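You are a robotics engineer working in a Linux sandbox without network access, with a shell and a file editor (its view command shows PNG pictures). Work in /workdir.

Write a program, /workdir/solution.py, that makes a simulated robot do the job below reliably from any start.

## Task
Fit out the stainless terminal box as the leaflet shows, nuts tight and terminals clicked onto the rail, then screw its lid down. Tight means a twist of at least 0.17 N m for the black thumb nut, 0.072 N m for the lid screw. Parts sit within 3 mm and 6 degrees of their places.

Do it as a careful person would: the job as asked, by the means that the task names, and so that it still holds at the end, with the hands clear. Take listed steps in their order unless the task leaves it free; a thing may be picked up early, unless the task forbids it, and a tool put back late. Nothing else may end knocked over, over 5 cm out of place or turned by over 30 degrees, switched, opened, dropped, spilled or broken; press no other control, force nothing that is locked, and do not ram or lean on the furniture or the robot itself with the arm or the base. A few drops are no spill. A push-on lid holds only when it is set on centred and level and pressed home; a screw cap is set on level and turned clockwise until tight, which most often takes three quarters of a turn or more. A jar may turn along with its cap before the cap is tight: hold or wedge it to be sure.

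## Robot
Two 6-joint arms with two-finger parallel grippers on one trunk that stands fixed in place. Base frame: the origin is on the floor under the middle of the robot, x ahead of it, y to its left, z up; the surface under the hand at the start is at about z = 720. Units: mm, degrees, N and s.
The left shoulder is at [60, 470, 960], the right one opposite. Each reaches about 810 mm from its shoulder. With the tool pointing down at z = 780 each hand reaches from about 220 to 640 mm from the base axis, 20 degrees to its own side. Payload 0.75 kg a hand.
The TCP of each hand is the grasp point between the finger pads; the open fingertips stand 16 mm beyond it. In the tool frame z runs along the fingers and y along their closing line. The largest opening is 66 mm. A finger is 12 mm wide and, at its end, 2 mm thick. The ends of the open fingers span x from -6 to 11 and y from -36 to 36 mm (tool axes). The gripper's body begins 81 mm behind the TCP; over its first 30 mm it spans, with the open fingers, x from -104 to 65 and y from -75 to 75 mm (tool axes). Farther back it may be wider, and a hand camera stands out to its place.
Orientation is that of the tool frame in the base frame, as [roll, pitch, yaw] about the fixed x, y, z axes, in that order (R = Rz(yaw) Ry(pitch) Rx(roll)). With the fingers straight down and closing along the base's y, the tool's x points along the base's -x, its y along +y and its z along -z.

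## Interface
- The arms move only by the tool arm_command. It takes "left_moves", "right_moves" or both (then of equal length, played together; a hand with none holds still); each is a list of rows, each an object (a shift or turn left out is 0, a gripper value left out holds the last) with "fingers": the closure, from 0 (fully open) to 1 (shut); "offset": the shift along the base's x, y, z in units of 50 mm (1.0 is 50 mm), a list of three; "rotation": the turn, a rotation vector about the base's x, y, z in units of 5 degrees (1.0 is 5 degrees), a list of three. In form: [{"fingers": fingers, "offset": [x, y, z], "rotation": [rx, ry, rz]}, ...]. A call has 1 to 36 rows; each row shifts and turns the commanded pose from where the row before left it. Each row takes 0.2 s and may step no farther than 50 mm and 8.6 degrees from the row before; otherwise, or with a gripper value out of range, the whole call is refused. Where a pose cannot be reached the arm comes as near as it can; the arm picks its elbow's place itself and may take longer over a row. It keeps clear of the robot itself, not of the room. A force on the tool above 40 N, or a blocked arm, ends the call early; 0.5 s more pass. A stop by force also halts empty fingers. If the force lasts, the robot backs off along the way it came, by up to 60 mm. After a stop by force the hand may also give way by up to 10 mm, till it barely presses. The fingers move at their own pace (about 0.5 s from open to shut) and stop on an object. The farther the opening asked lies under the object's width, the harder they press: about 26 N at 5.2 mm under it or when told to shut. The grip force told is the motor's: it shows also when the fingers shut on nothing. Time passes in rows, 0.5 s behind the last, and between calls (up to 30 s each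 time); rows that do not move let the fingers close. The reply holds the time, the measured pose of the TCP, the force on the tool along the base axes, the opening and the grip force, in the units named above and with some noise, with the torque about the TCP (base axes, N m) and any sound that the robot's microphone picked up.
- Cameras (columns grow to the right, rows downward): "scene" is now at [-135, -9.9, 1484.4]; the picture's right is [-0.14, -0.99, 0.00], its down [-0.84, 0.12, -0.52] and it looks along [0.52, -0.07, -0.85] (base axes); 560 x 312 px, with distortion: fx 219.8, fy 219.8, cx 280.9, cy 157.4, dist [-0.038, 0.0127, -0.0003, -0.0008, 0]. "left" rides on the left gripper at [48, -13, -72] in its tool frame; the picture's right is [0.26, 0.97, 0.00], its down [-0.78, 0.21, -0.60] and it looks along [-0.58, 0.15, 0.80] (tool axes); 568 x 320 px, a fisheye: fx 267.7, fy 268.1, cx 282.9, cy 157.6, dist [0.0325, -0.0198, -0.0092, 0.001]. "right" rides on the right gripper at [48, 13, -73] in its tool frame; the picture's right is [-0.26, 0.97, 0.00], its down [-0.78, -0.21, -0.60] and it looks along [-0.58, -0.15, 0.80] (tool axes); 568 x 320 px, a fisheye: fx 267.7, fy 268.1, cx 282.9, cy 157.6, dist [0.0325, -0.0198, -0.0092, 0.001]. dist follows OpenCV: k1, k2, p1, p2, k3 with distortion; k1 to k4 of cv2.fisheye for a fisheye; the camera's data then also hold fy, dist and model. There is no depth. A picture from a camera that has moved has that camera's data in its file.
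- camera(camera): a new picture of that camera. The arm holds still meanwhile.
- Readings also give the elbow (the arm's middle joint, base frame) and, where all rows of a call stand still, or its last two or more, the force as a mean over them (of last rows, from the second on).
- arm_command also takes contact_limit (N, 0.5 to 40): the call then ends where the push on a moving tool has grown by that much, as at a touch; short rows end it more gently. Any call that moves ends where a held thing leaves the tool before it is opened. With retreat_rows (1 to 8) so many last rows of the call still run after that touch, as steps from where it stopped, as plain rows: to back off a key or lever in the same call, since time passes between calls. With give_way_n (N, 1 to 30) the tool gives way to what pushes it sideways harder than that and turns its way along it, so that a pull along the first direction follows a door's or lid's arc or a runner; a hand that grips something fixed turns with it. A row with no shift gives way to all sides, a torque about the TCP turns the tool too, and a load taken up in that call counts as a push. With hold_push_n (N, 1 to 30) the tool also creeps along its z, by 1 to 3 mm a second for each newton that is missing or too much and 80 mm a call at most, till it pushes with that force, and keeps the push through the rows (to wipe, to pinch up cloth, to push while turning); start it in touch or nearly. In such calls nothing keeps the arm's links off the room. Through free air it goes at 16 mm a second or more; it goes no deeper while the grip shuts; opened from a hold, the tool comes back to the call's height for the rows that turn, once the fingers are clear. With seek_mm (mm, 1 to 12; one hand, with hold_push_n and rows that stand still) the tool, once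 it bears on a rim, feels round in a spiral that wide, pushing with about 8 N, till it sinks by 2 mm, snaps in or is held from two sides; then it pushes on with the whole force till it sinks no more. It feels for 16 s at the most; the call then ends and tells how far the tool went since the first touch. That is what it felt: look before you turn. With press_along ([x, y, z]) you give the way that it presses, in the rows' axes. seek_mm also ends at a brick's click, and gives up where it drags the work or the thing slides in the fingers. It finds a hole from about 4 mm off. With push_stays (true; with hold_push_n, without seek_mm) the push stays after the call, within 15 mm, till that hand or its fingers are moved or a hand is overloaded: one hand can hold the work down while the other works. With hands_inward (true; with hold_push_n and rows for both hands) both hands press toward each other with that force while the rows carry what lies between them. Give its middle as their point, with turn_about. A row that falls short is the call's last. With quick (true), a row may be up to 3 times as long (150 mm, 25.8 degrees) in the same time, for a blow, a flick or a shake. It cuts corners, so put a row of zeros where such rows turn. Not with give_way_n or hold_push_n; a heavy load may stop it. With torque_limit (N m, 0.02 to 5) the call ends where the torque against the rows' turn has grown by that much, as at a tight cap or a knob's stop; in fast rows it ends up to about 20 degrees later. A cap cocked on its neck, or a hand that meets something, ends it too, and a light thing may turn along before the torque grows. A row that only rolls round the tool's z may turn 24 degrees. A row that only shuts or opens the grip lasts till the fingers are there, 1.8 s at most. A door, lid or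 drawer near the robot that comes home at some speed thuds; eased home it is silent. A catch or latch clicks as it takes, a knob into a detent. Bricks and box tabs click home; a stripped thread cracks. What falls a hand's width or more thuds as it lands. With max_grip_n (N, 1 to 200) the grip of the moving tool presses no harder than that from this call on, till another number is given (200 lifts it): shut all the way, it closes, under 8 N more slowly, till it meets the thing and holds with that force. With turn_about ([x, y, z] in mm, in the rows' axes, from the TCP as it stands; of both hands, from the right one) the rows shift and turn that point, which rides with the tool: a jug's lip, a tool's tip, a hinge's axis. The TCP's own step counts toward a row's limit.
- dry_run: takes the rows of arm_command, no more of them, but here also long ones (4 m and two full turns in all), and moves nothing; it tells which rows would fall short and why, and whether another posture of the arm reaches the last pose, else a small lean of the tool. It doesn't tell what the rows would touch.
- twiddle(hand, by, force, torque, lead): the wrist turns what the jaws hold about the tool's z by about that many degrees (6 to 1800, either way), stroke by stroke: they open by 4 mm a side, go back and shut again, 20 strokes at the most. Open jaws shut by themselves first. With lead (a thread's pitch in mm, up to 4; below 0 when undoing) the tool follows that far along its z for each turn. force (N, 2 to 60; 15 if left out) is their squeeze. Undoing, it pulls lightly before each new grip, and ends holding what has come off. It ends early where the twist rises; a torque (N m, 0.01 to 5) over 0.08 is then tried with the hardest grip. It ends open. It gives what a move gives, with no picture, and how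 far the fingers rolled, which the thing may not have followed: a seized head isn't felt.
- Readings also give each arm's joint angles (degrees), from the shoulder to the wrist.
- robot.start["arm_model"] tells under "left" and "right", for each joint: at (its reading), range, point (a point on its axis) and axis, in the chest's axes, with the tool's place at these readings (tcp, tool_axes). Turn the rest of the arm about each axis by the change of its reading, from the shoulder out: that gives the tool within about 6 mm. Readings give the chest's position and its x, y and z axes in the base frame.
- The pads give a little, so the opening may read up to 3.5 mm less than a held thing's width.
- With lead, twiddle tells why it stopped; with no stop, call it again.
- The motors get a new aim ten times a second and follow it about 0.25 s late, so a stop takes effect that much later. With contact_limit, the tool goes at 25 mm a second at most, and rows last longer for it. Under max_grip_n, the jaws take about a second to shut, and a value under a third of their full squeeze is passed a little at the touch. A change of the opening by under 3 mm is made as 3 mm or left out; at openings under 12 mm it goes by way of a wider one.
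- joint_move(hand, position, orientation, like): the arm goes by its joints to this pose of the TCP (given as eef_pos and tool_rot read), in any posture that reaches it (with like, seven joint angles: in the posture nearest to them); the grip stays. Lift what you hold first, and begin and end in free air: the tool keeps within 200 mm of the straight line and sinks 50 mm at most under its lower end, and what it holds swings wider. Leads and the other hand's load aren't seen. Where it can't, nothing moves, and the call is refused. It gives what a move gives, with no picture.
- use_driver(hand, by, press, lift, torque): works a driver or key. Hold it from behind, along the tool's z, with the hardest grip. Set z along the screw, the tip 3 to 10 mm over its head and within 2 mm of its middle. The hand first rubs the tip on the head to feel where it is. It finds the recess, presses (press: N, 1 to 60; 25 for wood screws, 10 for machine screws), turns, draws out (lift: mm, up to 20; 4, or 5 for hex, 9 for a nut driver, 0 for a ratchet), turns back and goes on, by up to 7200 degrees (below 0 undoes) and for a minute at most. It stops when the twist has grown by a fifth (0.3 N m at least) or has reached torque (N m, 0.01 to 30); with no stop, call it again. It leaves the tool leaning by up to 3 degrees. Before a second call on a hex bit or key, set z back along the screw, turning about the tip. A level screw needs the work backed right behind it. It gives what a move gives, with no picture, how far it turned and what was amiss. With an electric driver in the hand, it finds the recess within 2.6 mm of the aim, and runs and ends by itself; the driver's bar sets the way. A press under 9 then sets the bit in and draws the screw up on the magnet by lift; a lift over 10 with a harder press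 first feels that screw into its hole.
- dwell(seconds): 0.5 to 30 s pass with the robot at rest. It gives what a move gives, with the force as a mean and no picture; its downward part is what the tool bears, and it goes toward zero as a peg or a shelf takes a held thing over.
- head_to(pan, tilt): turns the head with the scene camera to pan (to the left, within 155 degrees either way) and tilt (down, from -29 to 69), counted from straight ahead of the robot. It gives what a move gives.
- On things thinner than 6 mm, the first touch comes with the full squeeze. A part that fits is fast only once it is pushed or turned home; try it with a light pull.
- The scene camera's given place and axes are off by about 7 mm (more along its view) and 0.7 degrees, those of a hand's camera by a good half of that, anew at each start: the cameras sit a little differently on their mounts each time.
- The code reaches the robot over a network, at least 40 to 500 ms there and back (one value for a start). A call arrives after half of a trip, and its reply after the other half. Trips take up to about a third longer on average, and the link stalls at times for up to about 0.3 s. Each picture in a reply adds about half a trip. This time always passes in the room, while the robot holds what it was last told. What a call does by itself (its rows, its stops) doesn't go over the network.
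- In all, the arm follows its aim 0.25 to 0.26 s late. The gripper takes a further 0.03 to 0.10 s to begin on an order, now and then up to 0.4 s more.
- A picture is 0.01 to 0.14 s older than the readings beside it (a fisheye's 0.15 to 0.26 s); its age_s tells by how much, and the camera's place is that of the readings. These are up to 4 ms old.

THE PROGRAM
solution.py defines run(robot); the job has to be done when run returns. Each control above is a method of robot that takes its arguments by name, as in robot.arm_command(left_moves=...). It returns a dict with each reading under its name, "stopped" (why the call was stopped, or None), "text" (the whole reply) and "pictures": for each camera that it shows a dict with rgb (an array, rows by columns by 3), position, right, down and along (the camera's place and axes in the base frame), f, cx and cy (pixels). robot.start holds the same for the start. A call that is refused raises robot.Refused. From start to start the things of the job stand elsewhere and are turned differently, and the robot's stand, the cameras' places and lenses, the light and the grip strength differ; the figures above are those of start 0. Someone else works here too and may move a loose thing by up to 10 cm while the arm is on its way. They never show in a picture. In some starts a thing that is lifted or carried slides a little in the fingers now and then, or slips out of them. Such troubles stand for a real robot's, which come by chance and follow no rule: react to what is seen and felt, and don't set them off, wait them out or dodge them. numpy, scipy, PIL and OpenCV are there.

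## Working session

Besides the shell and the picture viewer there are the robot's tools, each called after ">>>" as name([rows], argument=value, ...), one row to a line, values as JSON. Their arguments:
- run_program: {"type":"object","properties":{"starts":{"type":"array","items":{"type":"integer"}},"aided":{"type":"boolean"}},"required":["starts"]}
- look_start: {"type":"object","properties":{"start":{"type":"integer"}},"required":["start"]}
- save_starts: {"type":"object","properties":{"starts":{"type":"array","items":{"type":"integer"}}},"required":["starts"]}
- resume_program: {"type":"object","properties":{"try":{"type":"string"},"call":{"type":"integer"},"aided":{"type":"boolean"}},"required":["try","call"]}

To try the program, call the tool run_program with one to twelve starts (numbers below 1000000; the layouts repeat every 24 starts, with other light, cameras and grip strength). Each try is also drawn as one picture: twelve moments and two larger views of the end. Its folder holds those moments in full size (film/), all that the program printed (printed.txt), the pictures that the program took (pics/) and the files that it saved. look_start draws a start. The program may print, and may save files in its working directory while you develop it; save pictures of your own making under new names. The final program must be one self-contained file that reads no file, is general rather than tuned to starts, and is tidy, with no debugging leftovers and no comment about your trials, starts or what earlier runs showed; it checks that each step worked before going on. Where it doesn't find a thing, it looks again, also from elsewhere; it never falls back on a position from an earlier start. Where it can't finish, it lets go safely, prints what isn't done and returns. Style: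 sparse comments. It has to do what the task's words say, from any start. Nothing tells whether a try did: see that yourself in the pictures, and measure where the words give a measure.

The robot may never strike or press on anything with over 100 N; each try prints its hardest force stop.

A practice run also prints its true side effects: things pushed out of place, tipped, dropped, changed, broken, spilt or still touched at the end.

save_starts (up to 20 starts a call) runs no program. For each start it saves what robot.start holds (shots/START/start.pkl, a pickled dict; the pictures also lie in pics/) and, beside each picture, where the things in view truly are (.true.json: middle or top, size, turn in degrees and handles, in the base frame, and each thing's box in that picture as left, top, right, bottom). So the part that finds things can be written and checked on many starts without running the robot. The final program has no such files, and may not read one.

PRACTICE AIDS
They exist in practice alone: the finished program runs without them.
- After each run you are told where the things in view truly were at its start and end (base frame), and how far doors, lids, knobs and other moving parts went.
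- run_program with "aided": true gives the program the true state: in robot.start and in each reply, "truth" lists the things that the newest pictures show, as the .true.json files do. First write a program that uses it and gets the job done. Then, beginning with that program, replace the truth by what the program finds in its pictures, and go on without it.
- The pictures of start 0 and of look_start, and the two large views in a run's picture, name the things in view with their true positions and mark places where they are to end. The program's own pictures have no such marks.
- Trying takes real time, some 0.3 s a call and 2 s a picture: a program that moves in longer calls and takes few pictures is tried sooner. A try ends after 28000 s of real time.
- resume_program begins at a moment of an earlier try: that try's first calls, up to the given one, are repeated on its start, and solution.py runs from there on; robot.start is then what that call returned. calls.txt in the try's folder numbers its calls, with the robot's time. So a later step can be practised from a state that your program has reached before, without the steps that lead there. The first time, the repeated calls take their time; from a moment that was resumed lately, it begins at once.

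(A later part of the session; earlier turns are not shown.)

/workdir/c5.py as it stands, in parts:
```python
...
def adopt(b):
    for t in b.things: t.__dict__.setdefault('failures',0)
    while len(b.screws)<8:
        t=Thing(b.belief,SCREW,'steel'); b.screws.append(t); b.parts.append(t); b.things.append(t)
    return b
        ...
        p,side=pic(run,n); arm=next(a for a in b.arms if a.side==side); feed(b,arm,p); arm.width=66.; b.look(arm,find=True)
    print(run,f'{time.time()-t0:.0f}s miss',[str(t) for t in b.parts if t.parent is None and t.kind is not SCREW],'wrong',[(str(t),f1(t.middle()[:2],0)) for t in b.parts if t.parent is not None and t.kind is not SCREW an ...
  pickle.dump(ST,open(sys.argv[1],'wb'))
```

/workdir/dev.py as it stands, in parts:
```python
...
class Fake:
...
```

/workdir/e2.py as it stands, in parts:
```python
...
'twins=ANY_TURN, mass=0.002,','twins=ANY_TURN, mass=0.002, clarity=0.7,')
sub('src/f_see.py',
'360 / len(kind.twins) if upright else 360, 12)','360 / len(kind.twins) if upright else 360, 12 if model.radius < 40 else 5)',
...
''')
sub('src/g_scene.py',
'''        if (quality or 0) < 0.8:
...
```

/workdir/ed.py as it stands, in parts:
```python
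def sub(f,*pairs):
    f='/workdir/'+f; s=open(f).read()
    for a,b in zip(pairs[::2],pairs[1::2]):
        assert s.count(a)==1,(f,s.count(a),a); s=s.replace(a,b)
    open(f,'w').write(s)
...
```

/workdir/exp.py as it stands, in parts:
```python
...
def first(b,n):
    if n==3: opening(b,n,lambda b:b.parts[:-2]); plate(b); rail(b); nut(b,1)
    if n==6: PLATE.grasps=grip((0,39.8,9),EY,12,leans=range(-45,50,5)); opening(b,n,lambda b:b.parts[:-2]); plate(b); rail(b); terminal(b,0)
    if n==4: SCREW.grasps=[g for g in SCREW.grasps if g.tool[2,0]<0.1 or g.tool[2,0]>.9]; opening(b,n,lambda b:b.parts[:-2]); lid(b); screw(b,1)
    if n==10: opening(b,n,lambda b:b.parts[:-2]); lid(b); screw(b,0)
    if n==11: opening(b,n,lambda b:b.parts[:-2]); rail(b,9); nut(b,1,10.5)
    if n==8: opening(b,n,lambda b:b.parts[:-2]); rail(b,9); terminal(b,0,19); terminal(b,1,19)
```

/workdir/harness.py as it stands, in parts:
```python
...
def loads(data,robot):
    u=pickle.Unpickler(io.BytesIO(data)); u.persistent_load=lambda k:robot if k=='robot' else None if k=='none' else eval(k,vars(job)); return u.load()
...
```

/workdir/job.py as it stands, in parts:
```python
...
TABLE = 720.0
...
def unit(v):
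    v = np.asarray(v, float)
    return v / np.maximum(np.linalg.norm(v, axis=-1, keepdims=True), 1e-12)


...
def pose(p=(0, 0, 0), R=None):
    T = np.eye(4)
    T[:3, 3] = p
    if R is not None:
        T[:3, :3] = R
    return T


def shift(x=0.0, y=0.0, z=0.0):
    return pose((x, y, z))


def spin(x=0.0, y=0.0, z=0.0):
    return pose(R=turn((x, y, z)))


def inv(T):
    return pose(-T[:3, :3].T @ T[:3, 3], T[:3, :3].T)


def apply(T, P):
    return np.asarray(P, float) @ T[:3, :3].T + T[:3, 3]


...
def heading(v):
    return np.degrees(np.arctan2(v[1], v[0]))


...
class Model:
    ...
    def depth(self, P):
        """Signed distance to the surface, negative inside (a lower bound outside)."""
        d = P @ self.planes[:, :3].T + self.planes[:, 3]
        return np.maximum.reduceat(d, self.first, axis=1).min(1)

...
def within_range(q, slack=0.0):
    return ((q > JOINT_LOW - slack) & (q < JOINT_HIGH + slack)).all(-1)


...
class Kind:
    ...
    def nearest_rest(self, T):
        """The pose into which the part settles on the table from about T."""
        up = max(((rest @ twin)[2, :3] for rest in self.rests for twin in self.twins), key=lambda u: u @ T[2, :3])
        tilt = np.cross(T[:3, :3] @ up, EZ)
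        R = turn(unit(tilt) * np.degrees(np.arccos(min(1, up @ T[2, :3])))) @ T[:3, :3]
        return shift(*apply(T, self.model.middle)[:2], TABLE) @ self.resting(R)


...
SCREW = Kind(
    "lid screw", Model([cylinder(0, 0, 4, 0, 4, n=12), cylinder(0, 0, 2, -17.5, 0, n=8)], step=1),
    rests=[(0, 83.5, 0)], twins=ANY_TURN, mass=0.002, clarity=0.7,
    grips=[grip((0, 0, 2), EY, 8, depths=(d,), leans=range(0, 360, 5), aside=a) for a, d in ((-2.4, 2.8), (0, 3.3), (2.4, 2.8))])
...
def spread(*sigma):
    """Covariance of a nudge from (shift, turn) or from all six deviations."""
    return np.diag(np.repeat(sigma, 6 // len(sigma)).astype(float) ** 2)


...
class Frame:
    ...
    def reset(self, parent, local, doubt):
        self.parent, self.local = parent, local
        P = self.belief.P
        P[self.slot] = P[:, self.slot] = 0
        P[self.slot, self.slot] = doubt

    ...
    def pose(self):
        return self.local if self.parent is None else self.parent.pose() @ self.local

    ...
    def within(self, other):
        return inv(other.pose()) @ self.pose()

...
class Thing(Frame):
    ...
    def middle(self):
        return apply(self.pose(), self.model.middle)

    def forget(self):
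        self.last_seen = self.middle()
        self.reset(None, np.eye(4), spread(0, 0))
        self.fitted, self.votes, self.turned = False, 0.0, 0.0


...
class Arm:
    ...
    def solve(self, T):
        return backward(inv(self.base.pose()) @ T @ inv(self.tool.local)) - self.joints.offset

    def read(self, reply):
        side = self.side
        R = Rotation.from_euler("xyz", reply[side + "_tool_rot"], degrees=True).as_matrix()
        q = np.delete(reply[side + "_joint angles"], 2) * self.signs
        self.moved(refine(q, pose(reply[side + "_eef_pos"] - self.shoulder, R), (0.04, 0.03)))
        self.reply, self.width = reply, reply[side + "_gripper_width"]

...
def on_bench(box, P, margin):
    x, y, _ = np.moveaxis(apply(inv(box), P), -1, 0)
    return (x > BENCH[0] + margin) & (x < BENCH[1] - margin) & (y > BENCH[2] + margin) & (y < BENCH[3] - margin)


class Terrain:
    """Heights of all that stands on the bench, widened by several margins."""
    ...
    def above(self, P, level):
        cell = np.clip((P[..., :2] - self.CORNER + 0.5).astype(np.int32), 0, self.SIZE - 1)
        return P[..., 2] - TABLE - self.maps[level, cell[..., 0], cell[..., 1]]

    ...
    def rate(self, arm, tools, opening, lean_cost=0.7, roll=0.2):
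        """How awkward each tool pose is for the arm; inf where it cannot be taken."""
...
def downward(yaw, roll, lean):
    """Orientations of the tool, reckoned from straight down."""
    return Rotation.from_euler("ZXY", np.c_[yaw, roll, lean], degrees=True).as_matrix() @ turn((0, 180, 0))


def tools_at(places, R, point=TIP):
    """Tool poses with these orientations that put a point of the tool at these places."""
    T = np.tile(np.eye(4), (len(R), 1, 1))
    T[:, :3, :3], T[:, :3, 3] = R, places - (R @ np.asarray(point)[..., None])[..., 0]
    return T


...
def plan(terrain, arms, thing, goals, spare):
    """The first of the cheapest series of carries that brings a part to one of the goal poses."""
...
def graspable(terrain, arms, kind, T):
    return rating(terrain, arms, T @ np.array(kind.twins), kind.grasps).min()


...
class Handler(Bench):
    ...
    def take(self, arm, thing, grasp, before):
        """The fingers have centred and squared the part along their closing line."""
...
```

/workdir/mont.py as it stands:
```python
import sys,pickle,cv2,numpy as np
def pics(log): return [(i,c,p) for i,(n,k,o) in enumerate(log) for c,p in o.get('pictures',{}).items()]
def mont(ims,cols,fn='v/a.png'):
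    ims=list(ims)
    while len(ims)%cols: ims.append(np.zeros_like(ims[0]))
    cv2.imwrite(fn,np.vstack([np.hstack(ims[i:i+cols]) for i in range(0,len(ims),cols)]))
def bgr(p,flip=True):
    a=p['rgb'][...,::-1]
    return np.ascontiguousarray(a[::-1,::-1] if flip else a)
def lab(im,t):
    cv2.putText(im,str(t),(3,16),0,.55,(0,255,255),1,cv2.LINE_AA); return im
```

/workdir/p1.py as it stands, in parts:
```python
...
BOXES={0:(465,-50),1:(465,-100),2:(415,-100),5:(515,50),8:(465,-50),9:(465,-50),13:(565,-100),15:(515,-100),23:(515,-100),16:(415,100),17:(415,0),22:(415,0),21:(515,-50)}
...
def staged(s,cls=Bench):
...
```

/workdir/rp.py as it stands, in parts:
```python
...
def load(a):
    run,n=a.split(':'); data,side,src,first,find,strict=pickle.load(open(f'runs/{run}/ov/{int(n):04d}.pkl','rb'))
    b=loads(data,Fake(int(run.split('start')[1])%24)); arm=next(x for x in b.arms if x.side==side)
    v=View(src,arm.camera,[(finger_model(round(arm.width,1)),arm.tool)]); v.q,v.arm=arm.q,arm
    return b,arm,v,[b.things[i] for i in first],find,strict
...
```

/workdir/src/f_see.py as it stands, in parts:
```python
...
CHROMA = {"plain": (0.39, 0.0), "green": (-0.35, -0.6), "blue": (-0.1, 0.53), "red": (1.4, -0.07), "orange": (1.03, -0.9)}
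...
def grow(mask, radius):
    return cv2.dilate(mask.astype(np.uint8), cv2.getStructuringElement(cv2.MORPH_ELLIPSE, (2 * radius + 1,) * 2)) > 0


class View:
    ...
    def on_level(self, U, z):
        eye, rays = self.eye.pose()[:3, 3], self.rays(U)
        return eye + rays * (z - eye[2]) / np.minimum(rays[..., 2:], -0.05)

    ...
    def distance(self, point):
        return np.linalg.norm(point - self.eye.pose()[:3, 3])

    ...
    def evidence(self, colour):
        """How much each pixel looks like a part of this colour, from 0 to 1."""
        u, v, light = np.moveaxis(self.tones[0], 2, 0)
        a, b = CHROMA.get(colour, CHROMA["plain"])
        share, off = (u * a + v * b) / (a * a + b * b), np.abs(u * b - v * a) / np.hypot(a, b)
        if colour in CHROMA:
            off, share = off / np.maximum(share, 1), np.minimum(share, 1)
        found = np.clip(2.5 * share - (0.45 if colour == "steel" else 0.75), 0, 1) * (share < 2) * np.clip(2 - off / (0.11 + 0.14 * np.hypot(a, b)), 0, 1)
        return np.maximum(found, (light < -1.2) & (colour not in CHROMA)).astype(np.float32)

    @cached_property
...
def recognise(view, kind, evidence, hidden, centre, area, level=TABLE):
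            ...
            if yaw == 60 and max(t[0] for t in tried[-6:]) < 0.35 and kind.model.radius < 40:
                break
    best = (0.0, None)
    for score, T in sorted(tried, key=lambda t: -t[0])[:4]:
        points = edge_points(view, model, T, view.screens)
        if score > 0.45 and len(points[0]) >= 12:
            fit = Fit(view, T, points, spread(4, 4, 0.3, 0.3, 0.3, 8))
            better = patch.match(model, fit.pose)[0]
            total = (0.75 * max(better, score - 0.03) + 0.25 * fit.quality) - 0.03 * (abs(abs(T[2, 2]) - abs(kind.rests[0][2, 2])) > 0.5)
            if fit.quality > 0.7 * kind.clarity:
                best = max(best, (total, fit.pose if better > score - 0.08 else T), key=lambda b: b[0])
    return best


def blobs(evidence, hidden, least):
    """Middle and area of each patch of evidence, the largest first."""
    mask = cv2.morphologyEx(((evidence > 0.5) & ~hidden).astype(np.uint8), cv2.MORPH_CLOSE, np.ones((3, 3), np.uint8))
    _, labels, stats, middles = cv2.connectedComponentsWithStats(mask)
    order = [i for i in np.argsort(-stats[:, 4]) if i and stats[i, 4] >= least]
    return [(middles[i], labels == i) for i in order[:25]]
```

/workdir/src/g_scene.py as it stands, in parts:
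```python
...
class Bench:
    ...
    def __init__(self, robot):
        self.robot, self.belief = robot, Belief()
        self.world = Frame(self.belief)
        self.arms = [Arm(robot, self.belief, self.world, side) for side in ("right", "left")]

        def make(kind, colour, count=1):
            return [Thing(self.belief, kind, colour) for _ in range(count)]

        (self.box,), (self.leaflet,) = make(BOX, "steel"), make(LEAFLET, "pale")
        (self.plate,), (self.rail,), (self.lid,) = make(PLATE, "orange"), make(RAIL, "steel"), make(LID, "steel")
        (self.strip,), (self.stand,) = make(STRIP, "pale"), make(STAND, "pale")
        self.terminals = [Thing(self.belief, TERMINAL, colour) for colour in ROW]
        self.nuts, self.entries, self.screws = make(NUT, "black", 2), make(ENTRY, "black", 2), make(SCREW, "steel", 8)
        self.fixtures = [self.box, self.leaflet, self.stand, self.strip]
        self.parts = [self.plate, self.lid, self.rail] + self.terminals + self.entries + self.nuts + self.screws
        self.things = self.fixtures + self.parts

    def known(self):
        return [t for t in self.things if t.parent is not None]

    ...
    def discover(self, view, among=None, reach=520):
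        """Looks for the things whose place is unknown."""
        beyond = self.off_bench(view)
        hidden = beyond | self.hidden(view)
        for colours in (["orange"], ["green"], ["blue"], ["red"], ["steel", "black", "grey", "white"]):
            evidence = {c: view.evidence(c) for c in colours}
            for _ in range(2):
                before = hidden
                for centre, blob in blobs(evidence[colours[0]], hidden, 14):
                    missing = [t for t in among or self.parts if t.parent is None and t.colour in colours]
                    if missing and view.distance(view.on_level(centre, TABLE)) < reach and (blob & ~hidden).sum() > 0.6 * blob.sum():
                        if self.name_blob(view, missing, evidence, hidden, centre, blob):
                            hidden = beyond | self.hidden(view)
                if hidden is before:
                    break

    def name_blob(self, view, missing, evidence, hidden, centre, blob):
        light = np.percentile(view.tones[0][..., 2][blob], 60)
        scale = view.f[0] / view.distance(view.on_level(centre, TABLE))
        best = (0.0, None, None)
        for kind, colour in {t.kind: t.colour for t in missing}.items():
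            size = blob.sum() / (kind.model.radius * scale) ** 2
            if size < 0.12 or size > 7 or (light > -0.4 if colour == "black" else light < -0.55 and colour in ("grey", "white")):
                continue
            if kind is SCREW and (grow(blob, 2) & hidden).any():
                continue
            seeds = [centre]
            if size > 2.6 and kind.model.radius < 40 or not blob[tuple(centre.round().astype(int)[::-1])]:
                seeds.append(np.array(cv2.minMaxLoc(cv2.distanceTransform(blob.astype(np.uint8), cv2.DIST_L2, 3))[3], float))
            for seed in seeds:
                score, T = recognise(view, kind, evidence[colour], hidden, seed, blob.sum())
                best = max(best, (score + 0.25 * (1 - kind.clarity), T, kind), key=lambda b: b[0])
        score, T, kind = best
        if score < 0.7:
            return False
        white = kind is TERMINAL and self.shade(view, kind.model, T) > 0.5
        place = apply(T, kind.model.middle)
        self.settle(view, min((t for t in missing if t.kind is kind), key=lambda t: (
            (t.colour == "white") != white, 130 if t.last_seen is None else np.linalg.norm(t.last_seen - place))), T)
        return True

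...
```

```bash
cd /workdir && python c9.py "018_start14:(338,-9,734):30" "018_start0:(212,-548,726):30" "018_start16:(192,139,737):90" "017_start18:(258,-529,734):30" "017_start3:(529,-297,736):30" "017_start8:(587,-93,737):30"
```

```text
018_start14 8 408 ['thumb 0.00 q0.00']
018_start14 10 292 []
018_start14 12 283 ['thumb 0.89 q0.98', 'lid s 0.00 q0.32', 'lid s 0.00 q0.34']
018_start14 15 387 ['lid s 0.00 q0.42', 'lid s 0.00 q0.43']
018_start14 19 271 ['thumb 0.85 q0.96', 'lid s 0.00 q0.35', 'lid s 0.00 q0.30']
018_start14 21 352 ['thumb 0.83 q0.94', 'lid s 0.00 q0.47', 'lid s 0.00 q0.46']
018_start14 31 335 ['thumb 0.81 q0.98']
018_start0 25 342 ['termi 0.00 q0.41']
018_start0 39 352 ['termi 0.70 q0.83']
018_start0 43 349 []
018_start16 8 382 ['termi 0.92 q0.94', 'rail 0.00 q0.18']
018_start16 10 262 ['rail 0.00 q0.00']
018_start16 12 351 ['termi 0.84 q0.91', 'rail 0.00 q0.00']
018_start16 15 369 ['termi 0.87 q0.82', 'rail 0.00 q0.00']
018_start16 31 272 ['termi 0.93 q1.00', 'rail 0.00 q0.50']
018_start16 38 363 ['termi 0.00 q0.00']
018_start16 40 312 []
017_start18 21 458 ['thumb 0.00 q0.00']
017_start18 29 286 ['lid s 0.00 q0.40', 'lid s 0.00 q0.36']
017_start18 37 267 ['lid s 0.00 q0.37', 'lid s 0.00 q0.42']
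017_start3 15 497 ['termi 0.00 q0.00']
017_start3 21 259 ['termi 0.56 q0.81']
017_start3 23 340 ['termi 0.00 q0.00']
017_start3 29 288 ['termi 0.00 q0.40', 'lid s 0.00 q0.00']
017_start3 34 510 []
017_start3 37 316 ['termi 0.00 q0.00', 'termi 0.00 q0.00', 'termi 0.00 q0.00', 'lid s 0.00 q0.00']
017_start3 45 421 []
017_start8 8 422 ['cable 0.00 q0.44']
017_start8 10 341 []
017_start8 12 362 []
017_start8 15 421 []
017_start8 17 283 []
017_start8 19 389 []
017_start8 21 334 ['cable 0.00 q0.00', 'cable 0.00 q0.00']
017_start8 27 309 ['cable 0.84 q0.90']
017_start8 31 254 []
017_start8 37 288 ['cable 0.65 q0.96']
017_start8 40 411 ['cable 0.00 q0.00']
```

View /workdir/v/a.png

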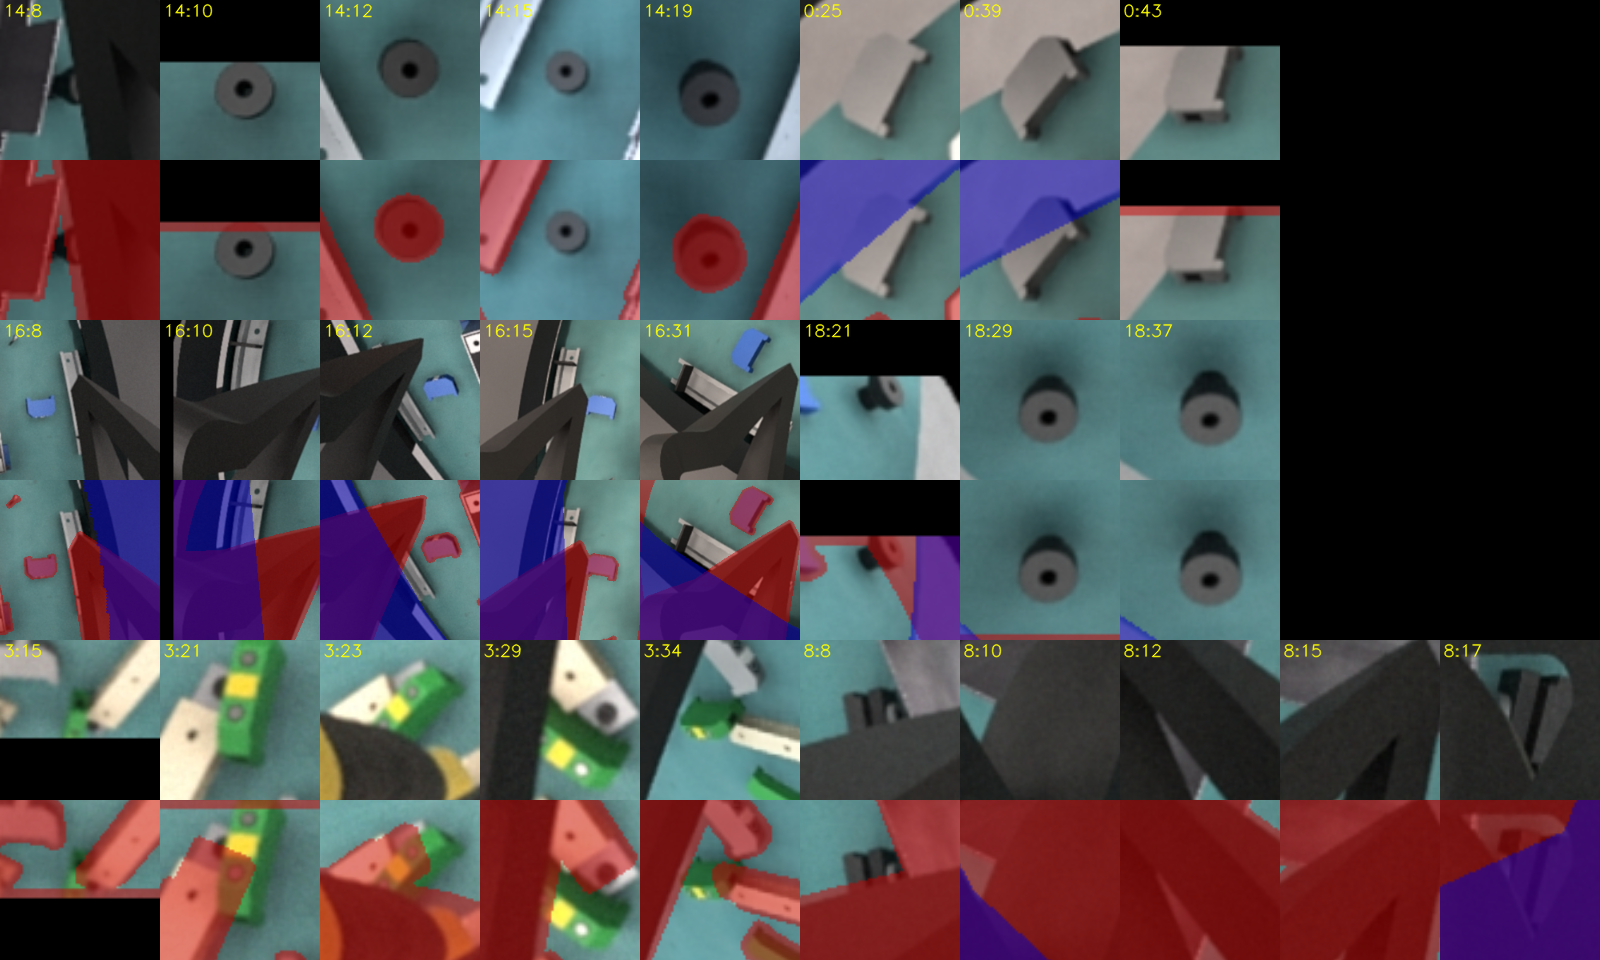

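```bash
cd /workdir && cat > e3.py <<'E'
from ed import *
sub('src/f_see.py',
'''        return np.maximum(found, (light < -1.2) & (colour not in CHROMA)).astype(np.float32)
''','''        if colour in CHROMA:
            return cv2.morphologyEx(found.astype(np.float32), cv2.MORPH_CLOSE, cv2.getStructuringElement(cv2.MORPH_ELLIPSE, (11, 11)))
        return np.maximum(found, light < -1.2).astype(np.float32)
''',
'total = (0.75 * max(better, score - 0.03) + 0.25 * fit.quality)','total = (0.6 * max(better, score - 0.03) + 0.4 * fit.quality)')
sub('src/g_scene.py',
'''        self.things = self.fixtures + self.parts
''','''        self.things = self.fixtures + self.parts
        self.hints = []
''',
'make(SCREW, "steel", 8)','make(SCREW, "steel", 7)',
'''            for _ in range(2):
                before = hidden
                for centre, blob in blobs(evidence[colours[0]], hidden, 14):
                    missing = [t for t in among or self.parts if t.parent is None and t.colour in colours]
                    if missing and view.distance(view.on_level(centre, TABLE)) < reach and (blob & ~hidden).sum() > 0.6 * blob.sum():
                        if self.name_blob(view, missing, evidence, hidden, centre, blob):
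                            hidden = beyond | self.hidden(view)
                if hidden is before:
                    break
''','''            for _ in range(2):
                before, strange = hidden, []
                for centre, blob in blobs(evidence[colours[0]], hidden, 14):
                    missing = [t for t in among or self.parts if t.parent is None and t.colour in colours]
                    place = view.on_level(centre, TABLE + 5)
                    if missing and view.distance(place) < reach and (blob & ~hidden).sum() > 0.6 * blob.sum():
                        if self.name_blob(view, missing, evidence, hidden, centre, blob):
                            hidden = beyond | self.hidden(view)
                        elif (grow(blob, 1) & hidden).sum() < 0.3 * blob.sum():
                            strange.append((colours, place, blob.sum() * (view.distance(place) / view.f[0]) ** 2))
                if hidden is before:
                    break
            self.hints += strange
''',
'''(light > -0.4 if colour == "black" else light < -0.55 and colour in ("grey", "white"))''','''(light > -0.05 if colour == "black" else light < -0.55 and colour in ("grey", "white"))''',
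'''            if kind is SCREW and (grow(blob, 2) & hidden).any():
''','''            if kind is SCREW and (grow(blob, 1) & hidden).sum() > 0.08 * blob.sum():
''',
'if score < 0.7:','if score < 0.72:',
'''    def name_blob(self''','''    def suspects(self, thing):
        """Places where something like this thing showed without being made out, the likeliest first."""
        area = np.prod(np.sort(np.ptp(thing.model.corners, axis=0))[1:])
        places = np.array([p for colours, p, size in self.hints if thing.colour in colours and 0.12 * area < size < 2.5 * area]).reshape(-1, 3)
        for other in self.known():
            places = places[other.model.depth(apply(inv(other.pose()), places)) > 14]
        places, found = places[on_bench(self.box.pose(), places, -10)], []
        while len(places) and len(found) < 5:
            near = np.linalg.norm(places - places[:, None], axis=2) < 15 + thing.model.radius
            found.append(places[near[near.sum(1).argmax()]].mean(0))
            places = places[~near[near.sum(1).argmax()]]
        return found

    def name_blob(self''')
E
python e3.py && sh build.sh && sed -i 's/while len(b.screws)<8:/b.hints=[]\n    while len(b.screws)<7:/; s/if t.parent\],flush=True)/if t.parent],"suspects",{str(t):[f1(p[:2],0) for p in b.suspects(t)] for t in b.parts if t.parent is None},flush=True)/' c5.py && (python c5.py st1.pkl 018_start{0,1,4,7,9,10,13,14,16,21,22} > o1.txt 2>&1 &) ; sleep 3; cd /workdir; python c5.py st2.pkl $(cd runs; ls -d 017_*) > o2.txt 2>&1; sleep 35; cat o1.txt o2.txt | tr -d "'"
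```

```text
018_start0 29s miss [] wrong [] screws [499 -345] [361 -558] [600 -366] [241 -464] suspects {lid screw: [[681 -345]]}
018_start1 30s miss [] wrong [] screws [342 -304] [393 -423] [332 -517] [344 -438] suspects {lid screw: [[591 68], [615 -335]]}
018_start4 34s miss [] wrong [] screws [466 -147] [394 -315] [526 -356] [340 -268] suspects {lid screw: [[611 238], [739 241]]}
018_start7 38s miss [] wrong [] screws [593 -144] [341 10] [491 -123] [456 -254] suspects {lid screw: []}
018_start9 27s miss [] wrong [] screws [597 -279] [250 -363] suspects {lid screw: [[628 -408], [208 -410], [640 -216]]}
018_start10 29s miss [] wrong [] screws [474 203] [481 -94] [498 -247] [621 -405] suspects {lid screw: []}
018_start13 28s miss [] wrong [] screws [437 -200] [504 -345] [728 -404] [507 -276] suspects {lid screw: []}
018_start14 32s miss [] wrong [] screws [506 -294] [602 -115] [433 -457] [650 -279] suspects {lid screw: []}
018_start16 44s miss [rail] wrong [] screws [230 -309] [294 11] [515 -342] [583 -168] suspects {rail: [[194 152], [171 32]], lid screw: []}
018_start21 37s miss [] wrong [] screws [528 -244] [502 -309] [536 -211] suspects {lid screw: [[644 -81]]}
018_start22 39s miss [] wrong [] screws [552 -78] [534 133] [421 -160] [544 -320] suspects {lid screw: [[643 -250]]}
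017_start11 39s miss [] wrong [] screws [601 88] [474 -238] [242 -349] [571 -273] suspects {lid screw: []}
017_start16 33s miss [] wrong [] screws [584 -169] [229 -309] [516 -344] [290 17] suspects {lid screw: []}
017_start17 33s miss [] wrong [] screws [537 81] [242 -393] suspects {lid screw: [[461 -428], [578 -441]]}
017_start18 33s miss [] wrong [] screws [426 -237] [479 -223] [254 -113] [272 -320] suspects {lid screw: []}
017_start2 38s miss [] wrong [] screws [582 -139] [539 -189] [362 -465] [189 -462] suspects {lid screw: []}
017_start3 35s miss [green terminal] wrong [] screws [487 -114] [369 -351] [309 -113] suspects {green terminal: [], lid screw: [[485 -432], [766 -179], [516 -321]]}
017_start4 30s miss [] wrong [] screws [465 -145] [340 -269] [393 -315] [525 -358] suspects {lid screw: [[611 241], [316 -52]]}
017_start5 29s miss [] wrong [] screws [548 -93] [537 -192] [680 -361] [464 -159] suspects {lid screw: []}
017_start6 29s miss [] wrong [] screws [628 63] [600 -213] [291 -356] suspects {lid screw: [[267 -295]]}
017_start8 28s miss [] wrong [(cable entry, [587 -93])] screws [356 -151] [288 -379] [572 8] suspects {lid screw: [[691 107]]}
017_start9 30s miss [] wrong [] screws [595 -278] [249 -362] [206 -405] suspects {lid screw: [[627 -406], [321 -599]]}
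```

```bash
cd /workdir && cat p1.py | head -40; cat > c10.py <<'E'
from c5 import *
S={}
for f in sorted(glob.glob('runs/01[78]_*')):
    run=f.split('/')[1]; s=int(run.split('start')[1]); fs=sorted(glob.glob(f+'/state_*.pkl'),key=lambda f:int(f.split('_')[-1][:-4]))
    if not fs: continue
    b=adopt(loads(open(fs[0],'rb').read(),Fake(s)))
    for t in b.screws:
        if t.parent is b.world and not t.handled and b.leaflet.model.depth(apply(inv(b.leaflet.pose()),t.middle()[None]))[0]>32:
            T=t.within(b.box); L=S.setdefault(s,[])
            if all(np.linalg.norm(T[:2,3]-U[:2,3])>25 for U in L): L.append(T)
pickle.dump(S,open('screws.pkl','wb'))
from p1 import BOXES
for s in sorted(S): print(s,[f1(apply(shift(*BOXES[s])@spin(z=-90)@T,(0,0,0))[:2],0)+f'{heading((spin(z=-90)@T)[:3,2]):.0f}' for T in S[s]])
E
python c10.py
```

```text
from dev import *
import sys
BOXES={0:(465,-50),1:(465,-100),2:(415,-100),5:(515,50),8:(465,-50),9:(465,-50),13:(565,-100),15:(515,-100),23:(515,-100),16:(415,100),17:(415,0),22:(415,0),21:(515,-50)}
BOXES.update({k:(465,50) for k in (3,4,6,7,10,12)}); BOXES.update({k:(465,0) for k in (11,14,18,19,20)})
LEAF=pickle.load(open('/workdir/leaf.pkl','rb'))
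import os; BIG=os.environ.get('BIG')
def staged(s,cls=Bench):
    b=cls(Fake(s)); x,y=BOXES[s%24]; Z=spread(0,0)
    b.box.reset(b.world,shift(x,y,TABLE)@spin(z=-90),Z); b.leaflet.reset(b.world,shift(x,y,0)@LEAF.get(s%24,shift(240,0,TABLE)),Z)
    b.strip.reset(b.world,shift(x+80,y-265,TABLE)@spin(z=-90),Z); b.stand.reset(b.world,shift(x,y-385,TABLE),Z)
    for t in truth(s):
        n=NAME.get(t['name'],t['name']); c=[u for u in b.parts if str(u)==n and u.parent is None]
        if c:
            u=c[0]; rest=u.kind.rests[1 if u.kind is TERMINAL and t['tilt']<45 else 0]
            u.reset(b.world,shift(*t['centre'][:2],TABLE)@spin(z=t['yaw'])@rest,Z)
    return b
def seats(b):
    yield b.plate,shift(z=22)@spin(x=7)
    yield b.rail,shift(z=12)
    for n,(x,y) in zip(b.nuts,STUDS): yield n,shift(x,y,13.5)
    for i,t in enumerate(b.terminals): yield t,shift(-52+13*i,0,22)
    for e,x in zip(b.entries,NOTCHES): yield e,shift(x,-76.25,39.5)
    yield b.lid,shift(z=64.5)
if __name__=='__main__':
  for s in map(int,sys.argv[1:]):
    b=staged(s); t0=time.time(); out=[]
    for th,L in seats(b):
        if th.parent is None: continue
        if BIG and th.kind.mass<.05: th.local=b.box.pose()@L; continue
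        goals=[b.box.pose()@L@w for w in th.kind.twins]; txt=''
        for n in range(4):
            ter=Terrain([t for t in b.known() if t is not th],b.box)
            m=plan(ter,b.arms,th,goals,5)
            if not np.isfinite(m.cost): txt+='FAIL'+str(th.middle()[:2].round()); break
            A=th.pose()@m.twin@m.grasp.tool; P=goals[m.place] if m.final else m.place; B=P@m.grasp.tool
            txt+=(f'[{m.cost:.0f}]' if n==0 else '')+f"{m.arm.side[0].upper()}{'' if m.grasp.square else '*'}{np.degrees(np.arcsin(A[2,0])):.0f}>{np.degrees(np.arcsin(B[2,0])):.0f} "
            th.local=P
            if m.final: break
        th.local=goals[0] if th is not b.plate else b.box.pose()@shift(z=9)
        if "FAIL" in txt or "*" in txt or th.kind.mass>.05: out.append(str(th)[:3]+txt.strip())Traceback (most recent call last):
  File "/workdir/c10.py", line 8, in <module>
    if t.parent is b.world and not t.handled and b.leaflet.model.depth(apply(inv(b.leaflet.pose()),t.middle()[None]))[0]>32:
                                   ^^^^^^^^^
AttributeError: 'Thing' object has no attribute 'handled'
```

```bash
cd /workdir && sed -i "s/for t in b.things: t.__dict__.setdefault('failures',0)/for t in b.things: t.__dict__.setdefault('failures',0); t.__dict__.setdefault('handled',False)/" c5.py && python c10.py
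```

```text
0 ['[502 -352]-39', '[361 -553]69', '[593 -372]-137', '[234 -461]123']
1 ['[347 -298]93', '[391 -422]168', '[331 -513]140', '[344 -433]144', '[603 -523]146']
2 ['[345 -318]-177', '[585 -132]106', '[367 -459]78', '[191 -455]107', '[547 -193]-51']
3 ['[376 -344]16', '[312 -109]-11', '[489 -104]27', '[535 -215]-83']
4 ['[333 -266]167', '[387 -317]-154', '[331 -32]31', '[470 -148]-44', '[526 -348]92']
5 ['[546 -101]-95', '[464 -152]60', '[529 -197]-127', '[683 -359]30']
6 ['[620 65]-156', '[607 -212]-21', '[299 -352]20']
7 ['[453 -250]106', '[498 -121]26', '[597 -141]60', '[345 5]-70']
8 ['[524 -323]90', '[290 -384]-47', '[358 -155]-55', '[568 3]-93']
9 ['[605 -284]-73', '[250 -361]153', '[218 -413]-18', '[640 -408]-38']
10 ['[495 -256]-132', '[615 -412]-159', '[482 204]55', '[476 -100]-154']
11 ['[469 -241]-154', '[577 -276]-56', '[237 -345]152', '[595 91]178', '[487 -388]84']
13 ['[446 -203]7', '[504 -342]128', '[510 -286]-78', '[740 -405]25']
14 ['[602 -124]-18', '[505 -300]-26', '[428 -457]59', '[643 -279]93']
16 ['[231 -313]-20', '[574 -175]-155', '[506 -350]-148', '[284 11]-139', '[435 -303]-0']
17 ['[466 -429]15', '[423 -367]179', '[245 -400]-69', '[531 82]143']
18 ['[476 -224]-87', '[275 -318]-17', '[425 -240]-69', '[246 -116]-127']
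21 ['[524 -256]-97', '[495 -320]-122', '[537 -210]81', '[645 -86]8']
22 ['[538 -322]121', '[545 453]156', '[412 -162]-133']
```

```bash
cd /workdir && cat > s1.py <<'E'
from p1 import *
S=pickle.load(open('screws.pkl','rb'))
def closed(s,cls=Bench):
    b=staged(s,cls)
    for t in b.parts: t.forget(); t.last_seen=None
    b.lid.reset(b.box,shift(z=LID_SEAT),spread(0,0)); b.lid.fitted=True
    for t,T in zip(b.screws,S.get(s,[])): t.reset(b.world,SCREW.nearest_rest(b.box.pose()@T),spread(0,0))
    return b
if __name__=='__main__':
  for s in map(int,sys.argv[1:]):
    b=closed(s); t0=time.time(); out=[]
    for t in [t for t in b.screws if t.parent]:
        ter=Terrain([u for u in b.known() if u is not t],b.box); g=graspable(ter,b.arms,SCREW,t.pose())
        c=[plan(ter,b.arms,t,[b.lid.pose()@shift(*h,LID_THICKNESS+6)@w for w in ANY_TURN],11).cost for h in LID_HOLES] if np.isfinite(g) else []
        out.append(f'{t.middle()[:2].round()} g{g:.0f} '+'/'.join(f'{x:.0f}' for x in c))
    print(s,f'{time.time()-t0:.0f}s',' | '.join(out),flush=True)
E
(timeout 550 python s1.py 0 1 2 3 4 5 6 7 8 9 > o1.txt 2>&1 &); timeout 550 python s1.py 10 11 13 14 16 17 18 21 22 > o2.txt 2>&1; sleep 20; cat o1.txt o2.txt
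```

```text
0 22s [ 497. -347.] g1 17/14/14/14 | [ 358. -560.] g0 16/11/11/11 | [ 597. -368.] g3 20/16/16/16 | [ 238. -466.] g4 24/23/23/23
1 27s [ 347. -305.] g0 13/12/12/12 | [ 397. -424.] g5 22/21/21/21 | [ 336. -517.] g0 15/16/16/15 | [ 349. -437.] g1 14/12/12/12 | [ 609. -527.] g0 15/15/15/15
2 15s [ 352. -317.] g0 15/18/21/15 | [ 587. -139.] ginf  | [ 365. -465.] g7 11/11/11/11 | [ 193. -461.] ginf  | [ 542. -188.] g0 21/12/12/21
3 5s [ 369. -346.] ginf  | [ 305. -108.] g0 15/12/12/13 | [ 483. -107.] ginf  | [ 534. -209.] ginf 
4 21s [ 339. -268.] g0 14/9/9/9 | [ 393. -314.] ginf  | [325. -35.] g0 13/12/12/13 | [ 465. -143.] g0 14/8/8/9 | [ 526. -354.] g4 20/19/19/19
5 21s [546. -95.] g0 13/8/8/10 | [ 460. -158.] g0 12/12/12/12 | [ 533. -192.] g0 12/11/11/12 | [ 678. -363.] g1 15/14/14/15
6 11s [626.  68.] ginf  | [ 601. -209.] g0 17/13/13/14 | [ 292. -354.] g1 17/13/13/14
7 19s [ 455. -256.] g0 16/7/7/7 | [ 492. -124.] g3 18/15/15/16 | [ 594. -147.] g0 16/13/13/14 | [343.  11.] g4 18/18/19/18
8 5s [ 524. -329.] ginf  | [ 285. -379.] g0 11/9/9/9 | [ 354. -149.] ginf  | [568.   9.] ginf 
10 17s [ 499. -251.] g0 17/13/13/14 | [ 621. -410.] g0 17/11/11/11 | [479. 199.] g1 7/7/10/7 | [482. -97.] ginf 
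11 16s [ 475. -238.] g0 16/12/12/12 | [ 573. -271.] g0 16/12/12/12 | [ 243. -348.] g1 17/13/13/13 | [602.  91.] ginf  | [ 486. -395.] ginf 
13 15s [ 439. -204.] g0 14/12/12/12 | [ 508. -347.] g0 15/9/9/9 | [ 509. -280.] g0 15/8/8/8 | [ 734. -407.] ginf 
14 10s [ 596. -122.] ginf  | [ 499. -298.] g4 22/17/17/17 | [ 424. -463.] g1 17/14/14/14 | [ 643. -286.] ginf 
16 21s [ 225. -310.] g1 15/9/9/12 | [ 581. -173.] g0 14/13/13/14 | [ 512. -346.] g0 14/13/13/14 | [289.  15.] g0 15/12/12/15 | [ 428. -303.] ginf 
17 6s [ 459. -431.] g4 18/15/15/15 | [ 430. -367.] ginf  | [ 242. -394.] ginf  | [537.  78.] ginf 
18 21s [ 476. -218.] g0 14/12/12/12 | [ 269. -316.] g0 14/10/10/10 | [ 422. -233.] g0 14/12/12/12 | [ 250. -110.] g1 14/13/13/13
21 17s [ 525. -249.] g0 12/9/9/9 | [ 499. -314.] g0 12/12/12/12 | [ 536. -216.] g0 13/13/13/13 | [639. -87.] ginf 
22 14s [ 541. -327.] g0 15/8/8/12 | [551. 450.] g0 10/11/16/10 | [ 416. -157.] g4 21/17/17/17
```

```bash
cd /workdir && cat > s2.py <<'E'
from s1 import *
for s in map(int,sys.argv[1:]):
    b=closed(s)
    for t in [t for t in b.screws if t.parent]:
        ter=Terrain([u for u in b.known() if u is not t],b.box)
        if np.isfinite(graspable(ter,b.arms,SCREW,t.pose())): continue
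        tools=(t.pose()@np.array(SCREW.twins))[:,None]@np.array([g.tool for g in SCREW.grasps]); tools=tools.reshape(-1,4,4)
        tools=tools[(np.abs(tools[:,2,1])<.05)&(tools[:,2,2]<-.5)]; txt=''
        for arm in b.arms:
            q=arm.solve(tools); ok=within_range(q); T=tools[ok]
            if not ok.any(): continue
            for op in (19,13):
                P=ter.POINTS+op*ter.SLIDE[:,None]*EY; W=P@np.swapaxes(T[:,:3,:3],1,2)+T[:,None,:3,3]
                m=ter.above(W,np.take(ter.TIGHT[0],ter.CLASS))-np.take(ter.TIGHT[1],ter.CLASS); M=np.stack([m[:,ter.CLASS==c].min(1) for c in range(3)],1); i=M.min(1).argmax()
                txt+=f' {arm.side[0]}{op}: n{ok.sum()} best{M[i].round()} lean{np.degrees(np.arcsin(T[i,2,0])):.0f}'
        near=min((u for u in b.known() if u is not t),key=lambda u:u.model.depth(apply(inv(u.pose()),t.middle()[None]))[0])
        print(s,t.middle()[:2].round(),f'yaw {heading(t.pose()[:3,2]):.0f}',near,near.model.depth(apply(inv(near.pose()),t.middle()[None])).round(),txt)
E
python s2.py 2 3 4 6 8 9 10 11 13 14 16 17 21
```

```text
2 [ 587. -139.] yaw 106 leaflet [59.] 
2 [ 193. -461.] yaw 107 lid screw [154.]  r19: n40 best[-118. -113.  -96.] lean56 r13: n40 best[-118. -110.  -96.] lean56
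3 [ 369. -346.] yaw 16 driver stand [71.]  r19: n84 best[   2.   26. -114.] lean-6 r13: n84 best[   2.   26. -114.] lean-6
3 [ 483. -107.] yaw 27 box [27.]  r19: n72 best[ -0. -29.  -4.] lean-26 r13: n72 best[ -0. -15.  -4.] lean-26
3 [ 534. -209.] yaw -83 screw strip [-1.]  r19: n216 best[-11.  14.  62.] lean2 r13: n216 best[-11.  14.  62.] lean2
4 [ 393. -314.] yaw -154 driver stand [47.]  r19: n84 best[   1.   25. -109.] lean-8 r13: n84 best[   1.   25. -109.] lean-8
6 [626.  68.] yaw -156 leaflet [67.] 
8 [ 524. -329.] yaw 90 screw strip [9.]  r19: n262 best[-11.  14.  61.] lean1 r13: n262 best[-11.  14.  61.] lean1
8 [ 354. -149.] yaw -55 box [23.]  r19: n288 best[ -1.  -4. -14.] lean-36 r13: n288 best[-0. -2. -9.] lean-31 l19: n24 best[ -1.  -4. -14.] lean-36 l13: n24 best[  1.  18. -12.] lean-36
8 [568.   9.] yaw -92 box [28.] 
10 [482. -97.] yaw -154 box [27.]  r19: n110 best[ -1. -20. -22.] lean-44 r13: n110 best[  1.  -5. -20.] lean-44
11 [602.  91.] yaw 178 box [49.]  l19: n90 best[  2. -22. -24.] lean23 l13: n90 best[  2. -22. -24.] lean23
11 [ 486. -395.] yaw 84 driver stand [-3.]  r19: n288 best[-226. -201. -141.] lean2 r13: n288 best[-226. -201. -141.] lean2
13 [ 734. -407.] yaw 24 screw strip [77.]  r19: n64 best[ 1. 18. 11.] lean-36 r13: n64 best[ 1. 18. 11.] lean-36
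14 [ 596. -122.] yaw -18 box [43.]  r19: n68 best[  1.  -7. -46.] lean-31 r13: n68 best[  1.  -7. -46.] lean-31
14 [ 643. -286.] yaw 93 leaflet [28.] 
16 [ 428. -303.] yaw -0 driver stand [1.]  r19: n186 best[-226. -201. -141.] lean1 r13: n186 best[-225. -201. -140.] lean-9
17 [ 430. -367.] yaw 179 driver stand [1.]  r19: n96 best[-226. -201. -153.] lean1 r13: n96 best[-226. -201. -153.] lean1
17 [ 242. -394.] yaw -69 driver stand [148.]  r19: n114 best[ 1. 12. -2.] lean43 r13: n114 best[ 1. 12. -2.] lean43
17 [537.  78.] yaw 143 box [34.]  l19: n30 best[  2. -34. -13.] lean-9 l13: n30 best[  2. -34. -13.] lean-9
21 [639. -87.] yaw 8 box [49.]  r19: n26 best[  1. -53. -85.] lean-51 r13: n26 best[  1. -53. -85.] lean-51
```

```bash
cd /workdir && cat > s3.py <<'E'
from s1 import *
HARD={2:[(587,-139),(193,-461)],3:[(369,-346),(483,-107)],4:[(393,-314)],6:[(626,68)],8:[(354,-149),(568,9)],9:[(203,-410),(627,-407)],10:[(482,-97)],11:[(602,91)],13:[(734,-407)],14:[(596,-122),(643,-286)],17:[(242,-394),(537,78)],21:[(639,-87)]}
def hard(s):
    b=closed(s)
    for t in b.screws:
        if t.parent and min(u.model.depth(apply(inv(u.pose()),t.middle()[None]))[0] for u in b.fixtures)<12: t.forget()
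    for p in HARD[s]: yield b,min((t for t in b.screws if t.parent),key=lambda t:np.linalg.norm(t.middle()[:2]-p))
if __name__=='__main__':
  rnd=np.random.default_rng(0); n=60000
  for s in HARD:
    for b,t in hard(s):
        ter=Terrain([u for u in b.known() if u is not t],b.box); head=apply(t.pose(),(0,0,2))*(1,1,0)+TABLE*EZ
        yaw,roll,lean=(rnd.uniform(-1,1,(n,3))*(180,50,58)).T; R=downward(yaw,roll,lean); txt=''
        skew=np.degrees(np.arcsin(np.abs(unit(R[:,:,1]*(1,1,0))@t.pose()[:3,2])))
        op=2*np.maximum(7.5,np.minimum(7*np.tan(np.radians(skew))+2/np.cos(np.radians(skew)),20)+3)
        for mode in ('pinch','shut'):
            o=op if mode=='pinch' else 0*op
            T=tools_at(head+np.outer((o/2+1)*np.abs(R[:,2,1])+.3,EZ),R,TIP-5*np.outer(np.sign(R[:,2,0]),EX))
            c=np.min([ter.rate(a,T,o,roll=1) for a in b.arms],0); ok=np.isfinite(c); r=np.degrees(np.arcsin(np.abs(R[:,2,1])))
            if ok.any():
                i=np.where(ok,r+skew/4*(mode=='pinch')+np.abs(lean)/6,np.inf).argmin(); txt+=f' | {mode} n{ok.sum()} minroll {r[ok].min():.0f} best r{r[i]:.0f} skew{skew[i]:.0f} lean{lean[i]:.0f} c{c[i]:.0f}'
            else: txt+=f' | {mode} NONE'
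        print(s,t.middle()[:2].round(),txt,flush=True)
E
python s3.py
```

```text
2 [ 587. -139.]  | pinch n953 minroll 0 best r0 skew13 lean27 c5 | shut n724 minroll 0 best r1 skew82 lean11 c7
2 [ 193. -461.]  | pinch n34 minroll 45 best r46 skew2 lean-3 c6 | shut n574 minroll 13 best r13 skew39 lean-46 c7
3 [ 369. -346.]  | pinch n11725 minroll 0 best r2 skew3 lean8 c6 | shut n9538 minroll 0 best r1 skew57 lean1 c3
3 [ 483. -107.]  | pinch n4508 minroll 0 best r0 skew25 lean-21 c4 | shut n5146 minroll 0 best r0 skew52 lean9 c3
4 [ 393. -314.]  | pinch n11274 minroll 0 best r0 skew15 lean-0 c5 | shut n9127 minroll 0 best r0 skew15 lean-0 c5
6 [626.  68.]  | pinch NONE | shut NONE
8 [ 354. -149.]  | pinch n5180 minroll 0 best r0 skew9 lean-36 c5 | shut n5855 minroll 0 best r1 skew65 lean8 c3
8 [568.   9.]  | pinch NONE | shut NONE
9 [ 211. -411.]  | pinch n7230 minroll 0 best r4 skew0 lean-19 c6 | shut n5322 minroll 0 best r0 skew18 lean26 c4
9 [ 635. -404.]  | pinch n7782 minroll 0 best r0 skew1 lean-24 c1 | shut n6046 minroll 0 best r0 skew23 lean7 c1
10 [482. -97.]  | pinch n4796 minroll 0 best r1 skew27 lean-27 c5 | shut n5502 minroll 0 best r0 skew56 lean9 c3
11 [602.  91.]  | pinch n168 minroll 17 best r17 skew14 lean8 c5 | shut n156 minroll 0 best r0 skew80 lean-45 c7
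13 [ 734. -407.]  | pinch n1188 minroll 0 best r0 skew29 lean30 c4 | shut n754 minroll 0 best r0 skew29 lean30 c4
14 [ 596. -122.]  | pinch n1413 minroll 0 best r4 skew29 lean16 c6 | shut n1243 minroll 0 best r0 skew54 lean-19 c5
14 [ 643. -286.]  | pinch n4446 minroll 0 best r9 skew1 lean-2 c4 | shut n3838 minroll 0 best r0 skew82 lean15 c5
17 [ 242. -394.]  | pinch n7211 minroll 0 best r1 skew5 lean30 c4 | shut n6135 minroll 0 best r1 skew44 lean-11 c7
17 [537.  78.]  | pinch n355 minroll 2 best r2 skew39 lean5 c5 | shut n725 minroll 0 best r0 skew53 lean-16 c4
21 [639. -87.]  | pinch NONE | shut NONE
```

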